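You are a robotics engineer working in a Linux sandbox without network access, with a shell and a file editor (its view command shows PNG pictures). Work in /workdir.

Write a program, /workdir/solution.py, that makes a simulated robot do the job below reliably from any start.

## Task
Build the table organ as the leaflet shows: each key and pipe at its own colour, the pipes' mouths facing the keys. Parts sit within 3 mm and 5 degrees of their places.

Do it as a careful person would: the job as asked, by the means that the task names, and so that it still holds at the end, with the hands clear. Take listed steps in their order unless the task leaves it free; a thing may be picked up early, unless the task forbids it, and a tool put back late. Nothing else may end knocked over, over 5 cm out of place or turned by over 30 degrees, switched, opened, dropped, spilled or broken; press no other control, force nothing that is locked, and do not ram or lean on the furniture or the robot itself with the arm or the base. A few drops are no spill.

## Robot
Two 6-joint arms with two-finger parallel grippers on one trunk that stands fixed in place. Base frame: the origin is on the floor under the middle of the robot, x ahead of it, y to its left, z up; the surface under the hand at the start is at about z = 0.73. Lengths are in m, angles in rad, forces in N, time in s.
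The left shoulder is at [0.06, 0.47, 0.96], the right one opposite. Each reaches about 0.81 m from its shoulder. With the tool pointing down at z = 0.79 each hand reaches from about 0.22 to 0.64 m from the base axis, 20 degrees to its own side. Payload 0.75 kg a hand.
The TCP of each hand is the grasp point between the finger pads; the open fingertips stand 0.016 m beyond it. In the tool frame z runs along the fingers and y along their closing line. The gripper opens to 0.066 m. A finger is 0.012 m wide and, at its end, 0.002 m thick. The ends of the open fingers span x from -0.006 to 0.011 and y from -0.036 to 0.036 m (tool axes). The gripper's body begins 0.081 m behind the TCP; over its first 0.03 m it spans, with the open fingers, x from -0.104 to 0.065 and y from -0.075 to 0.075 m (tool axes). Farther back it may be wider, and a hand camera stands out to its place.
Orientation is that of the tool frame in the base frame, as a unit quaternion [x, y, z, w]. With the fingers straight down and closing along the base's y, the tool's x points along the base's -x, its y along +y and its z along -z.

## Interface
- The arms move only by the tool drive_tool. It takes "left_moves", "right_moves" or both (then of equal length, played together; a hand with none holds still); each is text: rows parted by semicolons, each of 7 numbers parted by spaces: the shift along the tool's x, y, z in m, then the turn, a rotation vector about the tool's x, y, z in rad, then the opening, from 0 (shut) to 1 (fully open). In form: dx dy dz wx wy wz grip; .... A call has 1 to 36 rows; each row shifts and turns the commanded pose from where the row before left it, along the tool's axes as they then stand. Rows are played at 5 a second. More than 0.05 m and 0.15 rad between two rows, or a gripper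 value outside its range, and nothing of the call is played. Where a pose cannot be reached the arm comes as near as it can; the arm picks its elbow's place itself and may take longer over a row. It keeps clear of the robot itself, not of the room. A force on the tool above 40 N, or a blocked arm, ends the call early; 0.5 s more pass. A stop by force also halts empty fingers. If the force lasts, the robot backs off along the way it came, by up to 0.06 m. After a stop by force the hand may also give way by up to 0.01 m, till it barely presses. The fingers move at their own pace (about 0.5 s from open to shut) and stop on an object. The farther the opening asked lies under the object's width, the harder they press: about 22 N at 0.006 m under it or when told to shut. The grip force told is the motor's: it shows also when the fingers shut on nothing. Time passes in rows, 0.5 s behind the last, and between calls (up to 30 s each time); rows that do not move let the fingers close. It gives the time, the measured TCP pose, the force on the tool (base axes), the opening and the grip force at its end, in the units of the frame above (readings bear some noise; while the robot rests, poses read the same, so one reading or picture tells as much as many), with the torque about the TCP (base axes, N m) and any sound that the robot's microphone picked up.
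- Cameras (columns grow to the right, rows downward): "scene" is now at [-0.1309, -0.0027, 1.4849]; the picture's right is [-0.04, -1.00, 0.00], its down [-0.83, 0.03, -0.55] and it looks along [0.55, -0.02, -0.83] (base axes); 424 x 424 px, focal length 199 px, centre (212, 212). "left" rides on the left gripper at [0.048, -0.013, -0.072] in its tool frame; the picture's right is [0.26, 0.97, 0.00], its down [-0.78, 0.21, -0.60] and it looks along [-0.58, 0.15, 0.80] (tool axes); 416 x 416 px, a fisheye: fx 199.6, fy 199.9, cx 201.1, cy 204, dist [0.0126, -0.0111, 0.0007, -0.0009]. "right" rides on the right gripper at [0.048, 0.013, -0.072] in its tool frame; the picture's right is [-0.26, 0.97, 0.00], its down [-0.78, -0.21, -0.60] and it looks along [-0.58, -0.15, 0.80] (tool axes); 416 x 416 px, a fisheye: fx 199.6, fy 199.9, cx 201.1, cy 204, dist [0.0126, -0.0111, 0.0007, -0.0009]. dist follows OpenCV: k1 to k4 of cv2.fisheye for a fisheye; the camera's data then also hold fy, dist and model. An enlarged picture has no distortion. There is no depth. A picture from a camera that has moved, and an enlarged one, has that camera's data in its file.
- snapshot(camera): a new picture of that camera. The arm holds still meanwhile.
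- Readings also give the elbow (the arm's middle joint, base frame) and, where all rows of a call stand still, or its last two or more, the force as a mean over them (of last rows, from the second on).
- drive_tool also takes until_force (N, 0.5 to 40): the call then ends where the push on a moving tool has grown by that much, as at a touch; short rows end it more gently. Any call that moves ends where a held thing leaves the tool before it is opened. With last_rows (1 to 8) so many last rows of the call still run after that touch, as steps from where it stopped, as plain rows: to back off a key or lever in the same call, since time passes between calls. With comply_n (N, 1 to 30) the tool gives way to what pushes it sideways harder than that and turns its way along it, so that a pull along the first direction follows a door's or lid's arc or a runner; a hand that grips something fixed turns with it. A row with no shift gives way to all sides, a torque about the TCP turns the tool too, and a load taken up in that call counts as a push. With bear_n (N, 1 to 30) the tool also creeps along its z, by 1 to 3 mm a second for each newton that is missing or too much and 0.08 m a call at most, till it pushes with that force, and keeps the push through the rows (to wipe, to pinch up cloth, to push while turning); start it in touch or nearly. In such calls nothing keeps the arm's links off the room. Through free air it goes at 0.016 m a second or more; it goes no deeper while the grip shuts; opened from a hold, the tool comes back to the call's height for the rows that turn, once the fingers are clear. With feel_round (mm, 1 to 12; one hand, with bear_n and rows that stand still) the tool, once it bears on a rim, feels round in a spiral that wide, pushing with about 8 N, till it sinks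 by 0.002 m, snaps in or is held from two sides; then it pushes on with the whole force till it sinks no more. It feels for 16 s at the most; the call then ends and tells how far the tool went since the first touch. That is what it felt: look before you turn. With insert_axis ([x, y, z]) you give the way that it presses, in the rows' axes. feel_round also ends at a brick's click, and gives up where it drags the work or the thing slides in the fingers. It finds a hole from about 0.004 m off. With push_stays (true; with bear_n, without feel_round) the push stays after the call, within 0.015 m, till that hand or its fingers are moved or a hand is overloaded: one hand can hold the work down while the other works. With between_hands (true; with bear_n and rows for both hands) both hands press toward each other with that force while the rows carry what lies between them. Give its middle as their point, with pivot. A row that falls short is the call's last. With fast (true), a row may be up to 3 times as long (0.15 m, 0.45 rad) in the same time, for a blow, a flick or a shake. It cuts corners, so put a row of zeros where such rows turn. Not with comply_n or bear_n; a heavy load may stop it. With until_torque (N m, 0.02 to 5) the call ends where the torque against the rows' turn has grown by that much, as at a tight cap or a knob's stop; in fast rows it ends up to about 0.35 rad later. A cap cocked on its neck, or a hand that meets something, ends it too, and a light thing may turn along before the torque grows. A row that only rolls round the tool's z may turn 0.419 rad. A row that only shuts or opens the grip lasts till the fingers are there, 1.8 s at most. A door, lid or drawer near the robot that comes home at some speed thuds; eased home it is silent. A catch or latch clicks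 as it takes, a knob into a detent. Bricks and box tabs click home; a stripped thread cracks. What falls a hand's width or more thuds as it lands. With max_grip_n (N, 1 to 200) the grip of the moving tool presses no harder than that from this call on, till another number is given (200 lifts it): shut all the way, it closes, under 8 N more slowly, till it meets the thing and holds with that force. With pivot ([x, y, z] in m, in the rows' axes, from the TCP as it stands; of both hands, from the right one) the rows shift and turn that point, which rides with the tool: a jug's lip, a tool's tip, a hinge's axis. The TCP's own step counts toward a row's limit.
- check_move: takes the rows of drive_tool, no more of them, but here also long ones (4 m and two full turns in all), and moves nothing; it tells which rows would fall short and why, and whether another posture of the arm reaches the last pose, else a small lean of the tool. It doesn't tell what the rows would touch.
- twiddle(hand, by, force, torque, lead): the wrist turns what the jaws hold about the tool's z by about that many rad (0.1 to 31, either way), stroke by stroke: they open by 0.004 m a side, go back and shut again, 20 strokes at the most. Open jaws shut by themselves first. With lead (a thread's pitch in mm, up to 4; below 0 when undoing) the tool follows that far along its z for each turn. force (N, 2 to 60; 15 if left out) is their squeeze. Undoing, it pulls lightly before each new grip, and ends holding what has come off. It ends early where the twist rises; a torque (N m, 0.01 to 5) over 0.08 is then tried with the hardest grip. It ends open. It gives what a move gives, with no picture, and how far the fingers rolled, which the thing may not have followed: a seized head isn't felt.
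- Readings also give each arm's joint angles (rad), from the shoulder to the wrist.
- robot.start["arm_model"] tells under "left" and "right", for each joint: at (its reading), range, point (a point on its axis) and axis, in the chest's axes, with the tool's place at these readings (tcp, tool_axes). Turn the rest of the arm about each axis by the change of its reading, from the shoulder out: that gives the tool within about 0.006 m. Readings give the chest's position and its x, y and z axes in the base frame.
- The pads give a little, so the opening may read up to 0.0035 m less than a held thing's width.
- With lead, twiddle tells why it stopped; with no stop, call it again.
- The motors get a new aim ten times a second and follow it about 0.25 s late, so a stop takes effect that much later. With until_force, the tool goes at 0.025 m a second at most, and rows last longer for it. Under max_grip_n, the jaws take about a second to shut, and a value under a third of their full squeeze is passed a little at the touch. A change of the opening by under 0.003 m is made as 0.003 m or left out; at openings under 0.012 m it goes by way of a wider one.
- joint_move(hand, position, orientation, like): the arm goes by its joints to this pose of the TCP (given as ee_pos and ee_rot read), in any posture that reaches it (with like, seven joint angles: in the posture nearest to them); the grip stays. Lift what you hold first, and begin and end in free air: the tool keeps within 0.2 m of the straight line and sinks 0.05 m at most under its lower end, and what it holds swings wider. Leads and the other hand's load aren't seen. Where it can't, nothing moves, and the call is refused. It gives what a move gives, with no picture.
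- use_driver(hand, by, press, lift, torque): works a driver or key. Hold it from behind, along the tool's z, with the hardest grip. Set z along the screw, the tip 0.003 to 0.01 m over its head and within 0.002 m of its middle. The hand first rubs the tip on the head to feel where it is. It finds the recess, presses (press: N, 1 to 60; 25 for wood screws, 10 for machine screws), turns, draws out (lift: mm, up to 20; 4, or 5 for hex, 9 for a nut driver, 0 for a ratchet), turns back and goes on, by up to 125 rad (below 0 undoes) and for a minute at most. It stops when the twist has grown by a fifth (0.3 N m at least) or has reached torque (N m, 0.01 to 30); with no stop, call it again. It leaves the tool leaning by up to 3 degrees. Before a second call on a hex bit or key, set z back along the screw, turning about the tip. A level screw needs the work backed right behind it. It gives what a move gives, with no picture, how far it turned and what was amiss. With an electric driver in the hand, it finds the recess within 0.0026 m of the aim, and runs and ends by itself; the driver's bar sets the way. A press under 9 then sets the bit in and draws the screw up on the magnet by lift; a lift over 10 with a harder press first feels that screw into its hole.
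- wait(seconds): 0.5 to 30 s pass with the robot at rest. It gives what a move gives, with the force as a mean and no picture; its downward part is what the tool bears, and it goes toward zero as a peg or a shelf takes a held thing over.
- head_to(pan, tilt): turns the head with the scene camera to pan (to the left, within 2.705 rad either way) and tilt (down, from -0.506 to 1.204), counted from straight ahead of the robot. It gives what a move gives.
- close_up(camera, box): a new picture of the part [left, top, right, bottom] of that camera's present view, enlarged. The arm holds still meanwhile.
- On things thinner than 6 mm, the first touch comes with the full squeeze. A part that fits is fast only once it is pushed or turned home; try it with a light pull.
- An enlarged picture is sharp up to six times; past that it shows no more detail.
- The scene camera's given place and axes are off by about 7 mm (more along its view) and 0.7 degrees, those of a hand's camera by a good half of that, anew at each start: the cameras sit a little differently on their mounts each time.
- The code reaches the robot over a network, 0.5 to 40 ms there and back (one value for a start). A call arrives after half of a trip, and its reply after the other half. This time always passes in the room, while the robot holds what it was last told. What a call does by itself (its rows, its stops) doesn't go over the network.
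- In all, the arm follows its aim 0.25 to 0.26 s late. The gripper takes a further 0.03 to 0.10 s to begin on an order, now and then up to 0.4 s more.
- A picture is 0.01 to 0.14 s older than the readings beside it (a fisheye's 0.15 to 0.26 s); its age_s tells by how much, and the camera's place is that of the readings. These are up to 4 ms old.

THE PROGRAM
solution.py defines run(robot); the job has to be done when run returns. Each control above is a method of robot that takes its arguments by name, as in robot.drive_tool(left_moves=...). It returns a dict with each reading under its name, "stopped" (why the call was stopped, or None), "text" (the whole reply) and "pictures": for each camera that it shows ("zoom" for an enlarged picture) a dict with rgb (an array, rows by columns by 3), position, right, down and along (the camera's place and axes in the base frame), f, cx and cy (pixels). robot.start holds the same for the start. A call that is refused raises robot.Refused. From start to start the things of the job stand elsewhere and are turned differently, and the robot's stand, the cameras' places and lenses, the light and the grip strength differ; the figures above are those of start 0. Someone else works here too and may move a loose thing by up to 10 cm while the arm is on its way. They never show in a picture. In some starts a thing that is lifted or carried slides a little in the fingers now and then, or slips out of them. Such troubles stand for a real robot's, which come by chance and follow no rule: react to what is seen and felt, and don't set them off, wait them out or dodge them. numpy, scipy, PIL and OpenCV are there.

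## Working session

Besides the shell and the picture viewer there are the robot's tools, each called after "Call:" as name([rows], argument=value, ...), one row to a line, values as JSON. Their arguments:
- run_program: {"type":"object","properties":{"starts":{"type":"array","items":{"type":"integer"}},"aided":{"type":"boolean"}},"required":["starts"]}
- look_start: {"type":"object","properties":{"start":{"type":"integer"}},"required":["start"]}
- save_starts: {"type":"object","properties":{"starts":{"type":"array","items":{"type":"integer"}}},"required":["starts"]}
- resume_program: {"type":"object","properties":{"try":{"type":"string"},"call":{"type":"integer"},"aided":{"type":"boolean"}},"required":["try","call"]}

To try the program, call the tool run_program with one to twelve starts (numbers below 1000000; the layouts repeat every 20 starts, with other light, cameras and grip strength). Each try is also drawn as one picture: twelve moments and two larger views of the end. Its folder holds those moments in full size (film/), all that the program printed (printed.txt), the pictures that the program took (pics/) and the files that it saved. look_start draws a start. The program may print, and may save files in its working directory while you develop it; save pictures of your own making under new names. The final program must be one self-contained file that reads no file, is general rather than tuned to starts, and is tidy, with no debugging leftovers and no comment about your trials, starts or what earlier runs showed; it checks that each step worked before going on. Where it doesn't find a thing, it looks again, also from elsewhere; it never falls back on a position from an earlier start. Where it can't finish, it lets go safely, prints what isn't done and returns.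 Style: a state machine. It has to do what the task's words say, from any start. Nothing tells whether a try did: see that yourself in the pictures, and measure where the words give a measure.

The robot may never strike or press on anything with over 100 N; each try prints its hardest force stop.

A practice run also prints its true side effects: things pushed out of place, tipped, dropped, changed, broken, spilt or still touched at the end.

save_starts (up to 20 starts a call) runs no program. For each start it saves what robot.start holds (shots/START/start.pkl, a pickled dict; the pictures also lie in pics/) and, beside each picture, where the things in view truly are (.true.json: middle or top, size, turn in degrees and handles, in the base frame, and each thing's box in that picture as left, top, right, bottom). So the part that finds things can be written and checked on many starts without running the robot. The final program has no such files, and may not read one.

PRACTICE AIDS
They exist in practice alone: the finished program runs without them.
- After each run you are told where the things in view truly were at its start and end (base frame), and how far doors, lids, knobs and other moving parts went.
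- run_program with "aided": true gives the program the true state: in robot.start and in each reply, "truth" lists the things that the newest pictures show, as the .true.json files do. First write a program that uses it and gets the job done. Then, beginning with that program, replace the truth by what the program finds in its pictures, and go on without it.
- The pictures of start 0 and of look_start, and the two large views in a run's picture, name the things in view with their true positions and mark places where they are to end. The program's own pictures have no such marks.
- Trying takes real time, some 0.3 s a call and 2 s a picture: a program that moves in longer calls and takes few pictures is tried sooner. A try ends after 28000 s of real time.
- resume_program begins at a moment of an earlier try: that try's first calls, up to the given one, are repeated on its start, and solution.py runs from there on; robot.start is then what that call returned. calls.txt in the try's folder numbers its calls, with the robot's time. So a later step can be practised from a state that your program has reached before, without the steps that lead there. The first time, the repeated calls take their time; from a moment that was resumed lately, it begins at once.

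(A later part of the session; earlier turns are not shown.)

```bash
cd /workdir && wc -l parts/*.py && cat build.sh && cat dev/debug.py dev/todo.py && cat parts/80_job.py
```

```text
    13 parts/00_head.py
   173 parts/10_geometry.py
   100 parts/15_build.py
   193 parts/20_parts.py
   170 parts/25_things.py
   272 parts/30_vision.py
   214 parts/40_arm.py
   322 parts/50_scene.py
   438 parts/60_planning.py
   315 parts/70_skills.py
   227 parts/80_job.py
  2437 total
#!/bin/bash
# build.sh [extra files]
cd /workdir; python - "$@" <<'P'
import glob,sys
s='\n\n'.join(open(f).read().rstrip('\n')+'\n' for f in sorted(glob.glob('parts/*.py')))
for f in sys.argv[1:]: s+=open(f).read()
open('solution.py','w').write(s); compile(s,'solution.py','exec')
P


# ======== development only
import pickle, time, traceback, os, warnings
warnings.filterwarnings("ignore",message="Gimbal")
np.set_printoptions(suppress=True,linewidth=220,precision=2)
DBG={'n':0,'moves':[],'truth':{},'fits':[],'calls':0,'t':0,'pic':0}
def _tw(t):
    n=t['name']; w=n.split(); T=flat(*t['centre'],t['yaw']*DEG)
    if 'chest' in n: return 'chest',T@shift(z=.027),t['tilt']
    if 'rail' in n: return 'key rail',T@shift(z=-.0185),t['tilt']
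    if 'rack' in n: return 'pipe rack',T@shift(z=-.02),t['tilt']
    if w[-1]=='key': return w[0]+' key',T@shift(z=-.008),t['tilt']
    if w[-1]=='pipe' and w[0] in COLOURS: return w[0]+' pipe',T@shift(0,.0015,-PIPE_HEIGHTS[COLOURS.index(w[0])]/2e3),t['tilt']
    return n,T,t['tilt']
class Spy:
    def __init__(s,r): s.r=r; s.start=r.start; s.Refused=r.Refused
    def __getattr__(s,n):
        def f(**k):
            DBG['calls']+=1
            try: r=getattr(s.r,n)(**k)
            except s.Refused as e: print('  REFUSED',DBG['calls'],n,str(e)[:200]); DBG['calls']-=1; raise
            DBG['t']=r.get('t',DBG['t']); DBG['reply']=r
            if r.get('pictures'): DBG['pic']=DBG['calls']
            if r.get('stopped'): print('  STOPPED',DBG['calls'],n,r['stopped'])
            if n in('joint_move','drive_tool') and any(w in r['text'].lower() for w in('thud','short','click','heard')): print('  TEXT',DBG['calls'],r['text'][:260].replace('\n',' '))
            if 'truth' in r: DBG['truth']={a:(b,c) for a,b,c in map(_tw,r['truth'])}
            return r
        return f
def _wrap(cls,name,after):
    old=getattr(cls,name)
    def new(*a,**k):
        r=old(*a,**k); after(r,*a,**k); return r
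    setattr(cls,name,new)
_old_note=Arm.note
def _note(s,reply):
    b=s.read; r=_old_note(s,reply); DBG['moves'].append((s.side,s.command.copy(),b,s.read.copy(),s.part is not None,DBG['calls'],reply[s.side+'_contact_force'])); return r
Arm.note=_note
_old_locate=locate
def locate(view,shape,T,cov,cover,tries=2):
    f=_old_locate(view,shape,T,cov,cover,tries); DBG['last']=(T,cov,cover,f.T.copy(),f.share,f.found); return f
def _measured(r,scene,view,thing,*a,**k):
    T,cov,cover,Tf,share,found=DBG['last']
    DBG['fits'].append(dict(pic=DBG['pic'],name=thing.name,T0=T,cov=cov,cover=(cover.T.astype('f4'),cover.half.astype('f4')),T=Tf,share=share,found=found,cam=view.T,ok=r is not None,truth=DBG['truth'].get(thing.name),white=scene.white))
    if r is None and DBG.get('loud') and found>=20 and share>.3: print('   nofit',DBG['pic'],thing.name,'%.2f'%share,found)
_wrap(Scene,'measure',_measured)
def _sighted(D,w,arm):
    p=arm.part; home=min(p.homes,key=lambda H:apart(H,D)[1]); m=(apply(D,p.feet)-apply(home,p.feet))*1e3; F=DBG['fits'][-4:]; tr=''
    if p.name in DBG['truth'] and 'chest' in DBG['truth']: tr='true %s'%((inv(DBG['truth']['chest'][0])@DBG['truth'][p.name][0]@inv(home))[:3,3]*0+(apply(inv(DBG['truth']['chest'][0])@DBG['truth'][p.name][0],p.feet.mean(0))-apply(home,p.feet.mean(0)))*1e3).round(0)
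    print('   %d'%DBG['pic'],m[0].round(1),m[1].round(1),'rot',(to_twist(inv(home)@D)[3:]/DEG).round(1),' '.join('%.2f'%f['share'] for f in F),tr)
_wrap(Worker,'sight_over_chest',_sighted)
def _desc(h): 
    g=h.grasp.T; return '%s tip%s z%s x%s q%s gap%.0f cost%.2f'%(h.arm.side,(apply(g,FINGERTIP)*1e3).round(0),g[:3,2].round(1),g[:3,0].round(1),h.qs[0].round(1),h.gap*1e3,h.cost)
_wrap(Planner,'first_hold',lambda h,s,p,*a:print('[%d %.0fs] %s:'%(DBG['calls'],DBG['t'],p.name),_desc(h)))
_wrap(Planner,'next_holds',lambda hs,s,a:print('  next [%d]'%DBG['calls'],' | '.join(_desc(h) for h in hs)))
_wrap(Planner,'pull',lambda r,s:r and print('pull [%d]'%DBG['calls'],_desc(r[0]),(r[1].T-r[0].T)[:2,3]*1e3))
_wrap(Planner,'aside_hold',lambda h,s,p,k:print('aside [%d]'%DBG['calls'],p.name,_desc(h)))
_wrap(Worker,'set_down',lambda r,w,a,k:print('  set down [%d]'%DBG['calls'],a.T[:3,3]*1e3))
_wrap(Worker,'close_on',lambda r,w,h,p,*a:print('  closed [%d] w%.1f'%(DBG['calls'],h.arm.width*1e3),'off',(to_twist(inv(h.grasp.T)@r)/np.r_[[MM]*3,[DEG]*3]).round(1)))
_wrap(Worker,'calibrate',lambda r,w:print('calibrated [%d]'%DBG['calls'],[(a.offset*1e3).round(0) for a in w.scene.arms],[(to_twist(inv(CAMERA_MOUNTS[a.side])@a.mount)*1e3).round(1) for a in w.scene.arms],(to_twist(w.scene.head_error)*1e3).round(1),w.scene.chest.T[:2,3]*1e3,round(yaw_of(w.scene.chest.T)/DEG,1)))
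_wrap(Worker,'straighten',lambda r,w,h,p:print('  straightened [%d]'%DBG['calls'],p.name,_desc(h)))
_old_slid=slid
def slid(view,shape,fit,cov,cover):
    o=_old_slid(view,shape,fit,cov,cover)
    if apart(o.T,fit.T)[0]>.005: print('  SLID',DBG['pic'],'%.0fmm %.2f/%d -> %.2f/%d'%(apart(o.T,fit.T)[0]*1e3,fit.share,fit.found,o.share,o.found))
    return o
def _verified(r,job):
    p=job.part; H=p.home_near(p.seat); print('  SEATED [%d]'%DBG['calls'],p.name,(to_twist(inv(H)@p.seat)/np.r_[[MM]*3,[DEG]*3]).round(1),'%.2f'%DBG['fits'][-1]['share'])
def _found(D,w,view,p):
    F=DBG['fits'][-2:]
    print('   onchest %d'%DBG['pic'],p.name,None if D is None else (to_twist(inv(p.home_near(D))@D)/np.r_[[MM]*3,[DEG]*3]).round(1),' '.join('%.2f/%d'%(f['share'],f['found']) for f in F),'' if D is not None and in_place(p,D) else 'BAD')
_wrap(Worker,'find_on_chest',_found)
_wrap(Job,'survey',lambda r,j:print('survey [%d] missing'%DBG['calls'],[t.name for t in j.scene.missing()],'chest',j.scene.chest.T[:2,3]*1e3,'%.1f'%(yaw_of(j.scene.chest.T)/DEG)))
_wrap(Job,'look_around',lambda r,j:print('looked [%d] missing'%DBG['calls'],[t.name for t in j.scene.missing()]))
def _skip(r,j,robot):
    for i,p in enumerate(j.scene.parts):
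        if i not in TODO: j.setbacks[p]=MOST_SETBACKS
_wrap(Job,'__init__',_skip)
_wrap(Job,'count',lambda r,j,t:isinstance(t,(Trouble,str)) or traceback.print_exc(file=__import__('sys').stdout))
_wrap(Scene,'identify',lambda r,sc,v,t,*a,**k:np.allclose(r,np.eye(4)) or print('  TWIN',DBG['pic'],t.name,(to_twist(r)[3:]/DEG).round(0),['%.2f/%d'%(f['share'],f['found']) for f in DBG['fits'][-4:]]))
_wrap(Scene,'discover',lambda r,sc,v,t,f:t.handled and print('  found',DBG['pic'],t.name,(t.T[:3,3]*1e3).round(0),(Rotation.from_matrix(t.T[:3,:3]).as_euler('ZXY')/DEG).round(0),'%.2f'%f.share))
TODO=range(18); MOST_SETBACKS=5
QUIET=True
_old_run=run
def run(robot):
    import sys,io
    t=time.time(); out=sys.stdout; DBG['loud']=1; sys.stdout=open('full.txt','w',buffering=1)
    try: _old_run(Spy(robot))
    except Exception: traceback.print_exc(file=__import__('sys').stdout)
    pickle.dump({k:DBG[k] for k in('moves','fits')},open('log.pkl','wb')); print('real %.0fs cpu %.0fs'%(time.time()-t,time.process_time()))
    sys.stdout.close(); sys.stdout=out; txt=open('full.txt').read().splitlines()
    print('\n'.join([l[:150] for l in txt[:-3] if l.startswith(('Setback','Traceback'))][:12]+[l[:200] for l in txt[-2:-1]]))
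TODO=range(18)
# ---------------------------------------------------------------- the job

MOST_SETBACKS = 8
MOST_PULLS = 4
MOST_STATES = 1000
CLEAR_VIEW = 65


class Job:
    """The state machine. Each state does one step and returns the next state, or None at the end."""

    def __init__(self, robot):
        self.robot, self.worker = robot, Worker(robot)
        self.scene, self.planner = self.worker.scene, self.worker.planner
        self.part = self.placer = None
        self.lane, self.sought, self.inspected, self.pulls = Boxes(), set(), 0, 0
        self.setbacks = {part: 0 for part in self.scene.parts + [None]}

    @property
    def arm(self):
        """The arm that holds a part, or None."""
        return next((arm for arm in self.scene.arms if arm.part), None)

    def run(self):
        state = self.begin
        for _ in range(MOST_STATES):
            try:
                state = state()
            except (Trouble, self.robot.Refused, ValueError) as trouble:
                self.count(trouble)
                state = self.regain if isinstance(trouble, Astray) else self.recover
            if state is None or self.setbacks[None] >= MOST_SETBACKS:
                break
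        self.leave()

    def count(self, trouble):
        """Books a setback on the part at hand, or on the whole job once that part has been given up."""
        print(f"Setback: {trouble}.")
        if self.setbacks[self.part] > MOST_SETBACKS:
            self.part = None
        self.setbacks[self.part] += 1
        self.worker.shun()

    def open(self, thing):
        """Whether a thing hasn't been given up."""
        return self.setbacks.get(thing, 0) < MOST_SETBACKS

    def begin(self):
        self.scene.aim_head()
        return self.survey

    def survey(self):
        """Finds everything with the head's camera, the hands out of its way."""
        scene = self.scene
        for arm in scene.arms:
            self.worker.park(arm)
        view = scene.overview()
        scene.check(view)
        scene.search(view)
        if scene.chest.T is None:
            self.worker.look_around()
        if scene.chest.T is None:
            raise Trouble("the chest isn't to be seen")
        scene.mark_clutter(view)
        if not scene.calibrated:
            return self.calibrate
        if self.arm:
            return self.carry
        return self.look_around if any(thing is self.part or thing not in self.sought for thing in scene.missing()) else self.arrange

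    def calibrate(self):
        self.worker.calibrate()
        for thing in self.scene.loose()[1:]:
            thing.T = None
        return self.survey

    def look_around(self):
        self.sought = set(self.scene.missing())
        self.worker.look_around()
        return self.arrange

    def arrange(self):
        """Pulls the chest nearer if a place on it is out of reach, after laying aside what is in its way."""
        chest, self.lane = self.scene.chest, Boxes()
        slots_free = not any(part.kind == "bridge" for part in self.scene.riders(chest))
        pull = slots_free and self.pulls < MOST_PULLS and self.planner.pull()
        if not pull or self.setbacks[None] > MOST_SETBACKS / 2:
            return self.choose
        self.part = None
        self.lane = sum((chest.shape.boxes.moved(between(pull[0].T, pull[1].T, t)) for t in (0.3, 0.6, 1.0)), Boxes())
        for blocker in self.planner.lying_in(self.lane):
            return self.clear_away(blocker)
        self.pulls += 1
        self.worker.pull_chest(*pull)
        return self.survey

    def clear_away(self, blocker):
        self.worker.pick(self.planner.aside_hold(blocker, self.lane), blocker)
        return self.lay_aside

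    def choose(self):
        """Takes up the next part in the leaflet's order. Each finished step of the leaflet is inspected first."""
        parts, self.worker.trying = self.scene.parts, None
        upheld = all(part.seat is not None or self.open(part) for part in parts if part.name == "pipe rack")
        todo = [part for part in parts if part.seat is None and self.open(part) and (upheld or part.kind != "pipe")]
        self.part, step = (todo[0], todo[0].step) if todo else (None, parts[-1].step + 1)
        if step > self.inspected:
            return self.inspect
        self.inspected = step
        pipes = [part for part in todo if part.step == step and part.kind == "pipe"]
        if pipes and all(pipe.T is not None for pipe in pipes):
            self.part = next((pipe for pipe in pipes if pipe.handled), None) or self.planner.first_pipe(pipes)
        if self.part and self.part.T is None:
            self.part.not_at.clear()
            self.part.handled |= self.setbacks[self.part] > 1
            raise Trouble(f"the {self.part.name} isn't to be seen")
        return self.part and self.fetch

    def fetch(self):
        """Picks the part up, or what is in its way. A pipe that merely leans in its holes is set upright instead."""
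        scene, part = self.scene, self.part
        known, view = len(scene.missing()), scene.overview()
        scene.check(view)
        if len(scene.missing()) > known:
            return self.survey
        leans = leaning(part, inv(scene.chest.T) @ part.T)
        if leans and self.setbacks[part] < MOST_SETBACKS - 2:
            for hold in self.planner.touches(part):
                self.placer = hold.arm
                self.worker.straighten(hold, part)
                return self.verify
        picks = self.planner.picks(part)
        if not picks:
            self.lane = part.boxes().grown(0.04)
            for blocker in self.planner.lying_in(self.lane, part):
                if self.planner.picks(part, blocker):
                    return self.clear_away(blocker)
            if not leans:
                scene.rule_out(view, part)
            raise Trouble(f"no hand can reach the {part.name}")
        self.worker.pick(self.planner.first_hold(part, picks), part)
        return self.carry

    def carry(self):
        """Sets the held part in its place, or passes it to the hand that can."""
        arm = self.arm
        if arm.part is not self.part or not self.open(self.part) or arm.planned.leans:
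            return self.lay_aside
        plan = self.planner.next_holds(arm)
        if not plan:
            self.count(f"the {self.part.name} can't be taken to its place as it is held")
            return self.lay_aside
        if len(plan) == 2:
            self.worker.hand_over(*plan)
            return self.carry
        self.placer = arm
        self.worker.place(plan[0])
        return self.verify

    def verify(self):
        """Checks that the part that was let go sits in its place."""
        scene, part, arm = self.scene, self.part, self.placer
        D = self.worker.find_on_chest(scene.hand_view(arm), part)
        if D is None or not in_place(part, D) or part.unsure:
            self.worker.park(arm)
            D = self.worker.find_on_chest(scene.head_view(apply(scene.chest.T, ORGAN)), part)
        self.record(part, D)
        return self.choose

    def record(self, part, D):
        part.T = None if D is None else self.scene.chest.T @ D
        part.seat = D if D is not None and in_place(part, D) else None
        if part.seat is None:
            raise Trouble(f"the {part.name} doesn't sit right")

    def recover(self):
        """After a setback: goes on with what is still in a hand, else looks at the table anew."""
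        self.regain()
        return self.carry if self.arm else self.survey

    def regain(self):
        """Takes the hands clear, and looks at the table anew."""
        for arm in sorted(self.scene.arms, key=lambda a: a.part is not None):
            arm.settle()
            if arm.part and arm.width < EMPTY_GRIP:
                arm.part.T = arm.part = None
            arm.unlock()
            self.worker.withdraw(arm)
        return self.survey

    def lay_aside(self):
        """Puts down a part that is in the way, is held askew or won't go into its place."""
        self.worker.set_down(self.arm, self.lane)
        return self.survey

    def inspect(self):
        """Looks the organ over with the hands clear. A part that has come out of its place is taken up again."""
        scene, worker = self.scene, self.worker
        for arm in scene.arms:
            worker.park(arm)
        view = scene.head_view(apply(scene.chest.T, ORGAN))
        seated = [part for part in scene.parts if part.seat is not None]
        free = [part for part in seated if self.open(part) and not any(other.locks(part) for other in seated)]
        seen = [(part, worker.find_on_chest(view, part), scene.showing(view, part)) for part in free if scene.in_sight(view, part)]
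        for self.part, D, showing in seen:
            if D is None or not in_place(self.part, D):
                if D is None or showing < CLEAR_VIEW:
                    D = worker.find_on_chest(worker.near_view(self.part), self.part)
                self.record(self.part, D)
        self.inspected += 1
        return self.choose

    def leave(self):
        """Frees the hands as gently as may be, takes them clear and tells what isn't done."""
        for arm in self.scene.arms:
            try:
                if arm.part:
                    self.worker.let_down(arm)
                self.worker.park(arm)
            except (Trouble, self.robot.Refused) as trouble:
                print(f"Setback: {trouble}.")
        undone = [part.name for part in self.scene.parts if part.seat is None]
        print("Not in place: " + ", ".join(undone) + "." if undone else "The organ is built.")


def run(robot):
    Job(robot).run()
```

```bash
cd /workdir && cat parts/50_scene.py
```

```text
# ---------------------------------------------------------------- what is where

HEAD_TILT = 0.9
DECK = Boxes.of(((-0.3, -0.7, 0.772), (0.176, 0.7, 0.835)))
DECK_SHADOW = 0.235
TABLE_REACH = (0.95, 0.72)
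FIXTURES = Boxes.of(((-1, -2, 0), (2, 2, TABLE)), ((-0.2, -0.07, 0), (-0.06, 0.07, 1.38)), ((-0.22, -0.12, 1.38), (-0.03, 0.12, 1.6)),
                    ((-0.02, 0.39, 0), (0.13, 0.55, 0.96)), ((-0.02, -0.55, 0), (0.13, -0.39, 0.96)))
ANY_PIPE = Boxes.of(((-0.018, -0.018, 0), (0.018, 0.018, PIPE_HEIGHTS[0] * MM)))
ON_TABLE = spread((4, 4, 0.5), (0.3, 0.3, 3))
IN_HAND = spread((1.5, 0.6, 1.5), (0.45, 2.5, 0.45))
SLIPPED = spread((7, 1, 7), (0.7, 12, 0.7))
JUST_SEEN = spread(0.5, 0.1)
HAND_ERROR = spread(2.5, 0.6)
FIT_FLOOR = spread(0.12, 0.05)
ROUGHLY = spread((8, 8, 0.5), (0.3, 0.3, 8))
ASKEW = spread(7, 10)
LEAST_SHARE = 0.12
WOODS = ("oak", "pine")
TWIN_DOUBT = 1.12, 6


class Astray(Trouble):
    """The chest has to be found anew."""


class Gone(Trouble):
    """A hand's camera doesn't show the thing that it reaches for."""


def upright(cov, T):
    """A spread along the base's axes, expressed in the frame of a thing at T."""
    return carried(cov, pose(T[:3, :3]))


def grounded(view, thing, T):
    """If T is nearly a resting pose: that pose, on the camera's ray through the thing. A picture tells little about depth."""
    for rest in thing.rests + thing.falls:
        floor = T @ inv(rest.T)
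        if tilt_of(floor) < 4 * DEG and abs(floor[2, 3] - TABLE) < 0.009:
            ray = apply(T, thing.surface.mean(0)) - view.T[:3, 3]
            return levelled(shift(*ray * (TABLE - floor[2, 3]) / ray[2]) @ floor, TABLE) @ rest.T
    return T


def likeliest(view, thing, groups):
    """The two poses of each group that agree best with a picture, the best first."""
    cover = DECK.moved(inv(view.T))
    scored = [sorted(((rough_score(view, thing.shape, inv(view.T) @ T, cover), T) for T in group), key=lambda g: -g[0]) for group in groups]
    return [T for score, T in sorted((g for group in scored for g in group[:2]), key=lambda g: -g[0]) if score > 0.12]


def guesses(view, rests, level, ignore):
    """For each patch of a thing's paint in the picture, the resting poses that put the thing there."""
    for rest in rests:
        mark = apply(rest.T, rest.mark)
        for pixels in view.blobs(rest.paint, ignore[rest.paint in WOODS], 15 if rest.paint == "oak" else 1):
            points = view.on_level(pixels[::1 + len(pixels) // 600], level + mark[2])[:, :2]
            middle, (sizes, axes) = points.mean(0), np.linalg.eigh(np.cov(points.T))
            if not 0.5 < np.sqrt(12 * sizes[1]) / rest.length < 1.6 or (np.abs(middle) > TABLE_REACH).any():
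                continue
            if rest.axis is None:
                toward = view.T[:2, 3] - middle
                yaws = np.arctan2(toward[0], -toward[1]) + np.arange(-60, 61, 15) * DEG
            else:
                axis = rest.T[:3, :3] @ rest.axis
                yaws = np.arctan2(axes[1, 1], axes[0, 1]) - np.arctan2(axis[1], axis[0]) + np.array([0, np.pi])
            slips = [(-back, 0) for back in ((0, 4, 8, 12) if points[:, 0].min() < DECK_SHADOW else (0,))]
            if rest.paint == "oak":
                yaws, slips = yaws[0] + np.arange(-15, 16, 5) * DEG, list(product(range(-16, 33, 8), range(-20, 21, 10)))
            yield [flat(*middle + np.array(slip) * MM, level, yaw) @ shift(*-mark[:2]) @ rest.T for yaw in yaws for slip in slips]


class Scene:
    """The robot's picture of the table, and the cameras that keep it true."""

    def __init__(self, robot):
        self.robot = robot
        self.arms = [Arm(robot, side) for side in SIDES]
        self.chest, self.stand, self.parts = make_chest(), make_stand(), make_parts()
        self.clutter = Boxes.of(((0.25, -0.7, TABLE), (0.9, 0.7, 0.96)))
        self.white = {name: white_of(picture["rgb"]) for name, picture in robot.start["pictures"].items()}
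        self.head, self.head_error, self.calibrated = None, np.eye(4), False

    def fit_mount(self, arm, pictures):
        """Finds how a hand's camera sits from the fingers' silhouette, which is what is dark in all its pictures."""
        light = np.max([picture["rgb"] for picture in pictures], 0) / self.white[arm.side]
        view, T = View({**pictures[0], "rgb": np.interp(light, (0.42, 1), (0.22, 1))}, 1), inv(CAMERA_MOUNTS[arm.side])
        fit = locate(view, finger_outline(arm.width), T, carried(spread((2.3, 2.3, 5), 0.25), T), Boxes(), tries=4)
        if fit.share > 0.7:
            arm.mount = inv(fit.T)

    def fit_offsets(self, sights, head_sight=None):
        """Fits the joints' offsets, the head camera's error and the chest's pose to views of the chest."""
        start = levelled(self.chest.T, TABLE + CHEST_HEIGHT * MM)
        prior = np.r_[np.tile((0.014, 0.018, 0.018, 0.035, 0.035, 0.035), 2), 0.005, 0.005, 0.008, [0.007] * 3, 0.03, 0.03, 0.05]

        def misfit(camera, chest, seen, cov):
            return np.linalg.solve(np.linalg.cholesky(cov + FIT_FLOOR), to_twist(inv(camera @ seen) @ chest))

        def residuals(x):
            chest, out = start @ flat(x[18], x[19], 0, x[20]), [x / prior]
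            for arm, q, seen, cov in sights:
                camera = tool_at(arm.side, q + x[:12].reshape(2, 6)[self.arms.index(arm)]) @ arm.mount
                out.append(misfit(camera, chest, seen, cov + carried(spread(1.1, 0.3), seen)))
            if head_sight:
                out.append(misfit(head_sight[0] @ from_twist(x[12:18]), chest, *head_sight[1:]))
            return np.concatenate(out)

        x = np.zeros(21)
        for loss in ("linear", "soft_l1"):
            x = least_squares(residuals, x, x_scale=prior, loss=loss, f_scale=2.5, ftol=1e-4).x
        for arm, offset in zip(self.arms, x[:12].reshape(2, 6)):
            arm.offset = offset
        if head_sight:
            self.head_error, self.calibrated = from_twist(x[12:18]), True
            self.chest.T = start @ flat(x[18], x[19], 0, x[20])

    def other(self, arm):
        return self.arms[arm is self.arms[0]]

    def by_distance(self, point):
        """The arms, the one nearer to a point first."""
        return sorted(self.arms, key=lambda arm: np.linalg.norm(point - shoulder_of(arm.side)))

    def solids(self, *but):
        """The boxes of all known things, both arms and the robot's deck."""
        return sum((t.boxes() for t in [self.chest, self.stand] + self.parts + self.arms if t not in but), DECK)

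    def obstacles(self, *but):
        """Also the clutter, and the places where a missing part may be: the stand's open holes, and where it seemed to be."""
        unseen = any(p.kind == "pipe" and p.T is None and not p.handled for p in self.parts)
        hidden = [ANY_PIPE.moved(self.stand.T @ shift(*hole)) for hole in self.open_holes()] if unseen else []
        hidden += [part.shape.boxes.moved(T) for part in self.parts if part.T is None for T in part.not_at]
        return sum(hidden, FIXTURES + self.clutter + self.solids(*but))

    def open_holes(self):
        """The holes of the stand in which no known pipe is."""
        known = [part.T[:3, 3] for part in self.parts if part.kind == "pipe" and part.T is not None]
        holes = STAND_HOLES if self.stand.T is not None else []
        return [hole for hole in holes if all(np.linalg.norm(apply(self.stand.T, hole) - foot) > 0.025 for foot in known)]

    def put(self, thing, T):
        """Records a pose. What is seated on the chest goes with it."""
        thing.T = T
        for part in self.riders(thing):
            part.T = None if T is None else T @ part.seat

    def hand_view(self, arm):
        arm.settle()
        view = View(self.robot.snapshot(camera=arm.side)["pictures"][arm.side], self.white[arm.side])
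        view.T, view.cov = arm.T @ arm.mount, HAND_ERROR
        return view

    def aim_head(self):
        self.robot.head_to(pan=0.0, tilt=HEAD_TILT)
        self.robot.wait(seconds=0.5)
        self.head = View(self.robot.snapshot(camera="scene")["pictures"]["scene"], self.white["scene"])

    def head_picture(self, box):
        for arm in self.arms:
            arm.settle()
        return self.robot.close_up(camera="scene", box=[int(v) for v in box])["pictures"]["zoom"]

    def from_head(self, picture):
        view = View(picture, self.white["scene"])
        view.T, view.cov = view.read @ self.head_error, spread(1.5, 0.15) if self.calibrated else view.cov
        return view

    def head_view(self, points):
        """An enlarged picture of the head camera that shows the points."""
        uv = self.head.project(apply(inv(self.head.read @ self.head_error), points))
        size = int(np.clip(np.ptp(uv, axis=0).max() + 10, 70, 300))
        corner = np.clip((uv.min(0) + uv.max(0) - size) / 2, 0, self.head.image.shape[0] - size).astype(int)
        return self.from_head(self.head_picture([*corner, *corner + size]))

    def sight_chest(self, *more):
        """A view of the head camera that shows the chest and some more points, and the chest's fit in it."""
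        view = self.head_view(np.vstack([apply(self.chest.T, self.chest.surface), *more]))
        fit = self.measure(view, self.chest, ON_TABLE)
        if not fit or apart(fit.T, self.chest.T)[0] > 0.02:
            raise Astray("the chest isn't where it was")
        return view, fit

    def overview(self):
        """The whole table in three enlarged pictures side by side."""
        size = min(int(0.64 * self.head.focal[0]), self.head.image.shape[1] // 3)
        left, top = np.round(self.head.centre - (1.5 * size, 0.48 * size))
        tiles = [self.head_picture([left + k * size, top, left + (k + 1) * size, top + size]) for k in range(3)]
        return self.from_head({**tiles[0], "rgb": np.hstack([tile["rgb"] for tile in tiles])})

    def riders(self, thing):
        return [part for part in self.parts if part.seat is not None and thing is self.chest]

    def shape_of(self, thing):
        """The chest is seen with what is seated on it, and the pipe rack adds to its edges."""
        shape = thing.shape
        for part in self.riders(thing):
            shape = shape.joined(part.shape, part.seat, part.name == "pipe rack")
        return shape

    def cover(self, view, thing):
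        """What else may hide a thing from a camera, in that camera's frame."""
        cover = self.solids(thing, *self.riders(thing)).moved(inv(view.T))
        return cover.only(cover.distances(np.zeros(3)) > 0.014)

    def measure(self, view, thing, cov, T=None, least=0.5, in_hand=False):
        """Fits a thing that is expected at T (else where it was last seen). The fit's pose is in the base frame."""
        seen_at = inv(view.T) @ (thing.T if T is None else T)
        cov = cov if in_hand else cov + carried(view.cov, seen_at)
        shape, cover = self.shape_of(thing), self.cover(view, thing)
        fit = locate(view, shape, seen_at, cov, cover)
        if thing.long and view.from_afar and not in_hand and fit.share < 0.92:
            fit = slid(view, shape, fit, cov, cover)
        fit.T = view.T @ fit.T
        return fit if fit.share >= least and fit.found >= 20 else None

    def identify(self, view, thing, cov, in_hand=False):
        """Takes an unsure thing to be turned as that twin which a view favours. Gives the turn."""
        turns = [np.eye(4)] + thing.twins
        if not thing.unsure or not thing.twins:
            return turns[0]
        fits = [self.measure(view, thing, carried(cov, turn), thing.T @ turn, in_hand=in_hand) for turn in turns]
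        scores = [fit.score if fit else 0 for fit in fits]
        turn = turns[np.argmax([np.polyval(TWIN_DOUBT, scores[0])] + scores[1:])]
        thing.T = thing.T @ turn
        for arm in self.arms:
            if arm.part is thing:
                arm.grasp = inv(turn) @ arm.grasp
        return turn

    def showing(self, view, thing):
        """How many points of a thing's outline a camera should see."""
        line = Outline(view, self.shape_of(thing), inv(view.T) @ thing.T, self.cover(view, thing))
        return (line.inner != line.outer).sum()

    def in_sight(self, view, thing):
        return self.showing(view, thing) > 35

    def in_holes(self, view, thing):
        """For each hole of the stand over which a pipe's band or lip shows, the poses of that pipe in it."""
        rest = thing.rests[0]
        for hole in self.open_holes() if rest.axis is None else ():
            poses = (flat(*apply(self.stand.T, hole), yaw) for yaw in np.arange(0, 360, 15) * DEG)
            yield [T for T in poses if (view.T[:3, 3] - T[:3, 3]) @ T[:3, 1] < 0.05
                   and any(view.shows(rest.paint, apply(T, mark), 0.012) for mark in (rest.mark, np.r_[rest.mark[:2], LIP_HEIGHT]))]

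    def credible(self, thing, fit, askew):
        """Whether a fit rests on edges of all directions, isn't ruled out and, if askew, has something to lean on."""
        points = apply(fit.T, thing.surface)
        return (fit.least_share > LEAST_SHARE
                and all(np.abs(thing.extent(fit.T) - thing.extent(T)).max() > 0.008 for T in thing.not_at)
                and (not askew or DECK.clearance(points) > -0.004 and self.solids(thing, *self.arms).clearance(points) < 0.01))

    def find(self, view, thing, fallen=False):
        """Searches a whole picture for a thing as it is laid out on the table, or else as it may have fallen."""
        robot = view.behind(DECK.grown(0.008) + self.arms[0].boxes() + self.arms[1].boxes())
        ignore = robot, robot | view.behind(sum((p.boxes() for p in self.parts if p.kind != "key"), Boxes()).grown(0.002))
        ways = [(self.in_holes(view, thing), ROUGHLY), (guesses(view, thing.rests, TABLE, ignore), ROUGHLY)]
        if fallen and thing.falls:
            ways += [(guesses(view, thing.falls, TABLE, ignore), ROUGHLY + spread(1, 2))]
            ways += [([[self.chest.T @ home for home in thing.homes]] if self.chest.T is not None else [], ASKEW)]
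            ways += [(guesses(view, thing.rests + thing.falls, TABLE + level * MM, ignore), ASKEW) for level in (10, 40, CHEST_HEIGHT + 8)]
        best = None
        for groups, cov in ways:
            for T in likeliest(view, thing, groups)[:4]:
                fit = self.measure(view, thing, upright(cov, T), T)
                if fit and (best is None or fit.share > best.share + 0.03) and self.credible(thing, fit, cov is ASKEW):
                    best = fit
                if best and best.share > (0.88 if fallen else 0.75):
                    return best
        return best

    def loose(self):
        """The things that stand by themselves, in the order in which they hide each other."""
        parts = [p for p in self.parts if p.seat is None and all(arm.part is not p for arm in self.arms)]
        return [self.chest] + sorted(parts, key=lambda p: p.kind == "pipe" and p.surface[:, 2].max()) + [self.stand]

    def missing(self):
        return [thing for thing in self.loose() if thing.T is None]

    def check(self, view):
        """Forgets the poses of loose things that the view shows to be gone."""
        for thing in self.loose():
            if thing.T is not None and self.in_sight(view, thing):
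                fit = self.measure(view, thing, upright(ON_TABLE, thing.T))
                self.put(thing, grounded(view, thing, fit.T) if fit else None)

    def search(self, view):
        """Looks for the things whose poses aren't known: twice, as one that is found helps to find the next."""
        for thing in self.missing():
            fit = self.find(view, thing)
            if fit and fit.share > 0.75:
                self.discover(view, thing, fit)
        for thing in self.missing():
            fit = self.find(view, thing, fallen=thing.handled)
            if fit:
                self.discover(view, thing, fit)

    def discover(self, view, thing, fit):
        self.put(thing, grounded(view, thing, fit.T))
        thing.unsure = thing.handled

    def rule_out(self, view, thing):
        """Forgets a pose at which a thing can't be taken, and searches a picture for another."""
        thing.not_at.append(thing.T)
        thing.T = None
        self.search(view)

    def mark_clutter(self, view):
        """Whatever else shows at the back of the table (the leaflet, say) counts as a tall obstacle."""
        light = view.tones[..., 2]
        marked = (cv2.morphologyEx(light, cv2.MORPH_BLACKHAT, np.ones((7, 7))) > 0.13) | (np.abs(view.tones[..., 0]) > 0.25)
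        marked &= ~view.behind(self.solids().grown(0.012))
        feet = view.on_level(np.argwhere(marked)[:, ::-1], TABLE)
        feet = feet[(feet[:, 0] > 0.5) & (feet[:, 0] < 0.85) & (np.abs(feet[:, 1]) < 0.6)]
        self.clutter = Boxes()
        for y in np.arange(-0.6, 0.6, 0.03):
            xs = np.sort(feet[(feet[:, 1] >= y) & (feet[:, 1] < y + 0.03), 0])
            if len(xs) > 12:
                self.clutter += Boxes.of(*[((xs[4] + back, y, TABLE), (xs[4] + 0.15, y + 0.03, TABLE + top))
                                           for back, top in ((0, 0.08), (0.015, 0.16), (0.03, 0.26))])
```

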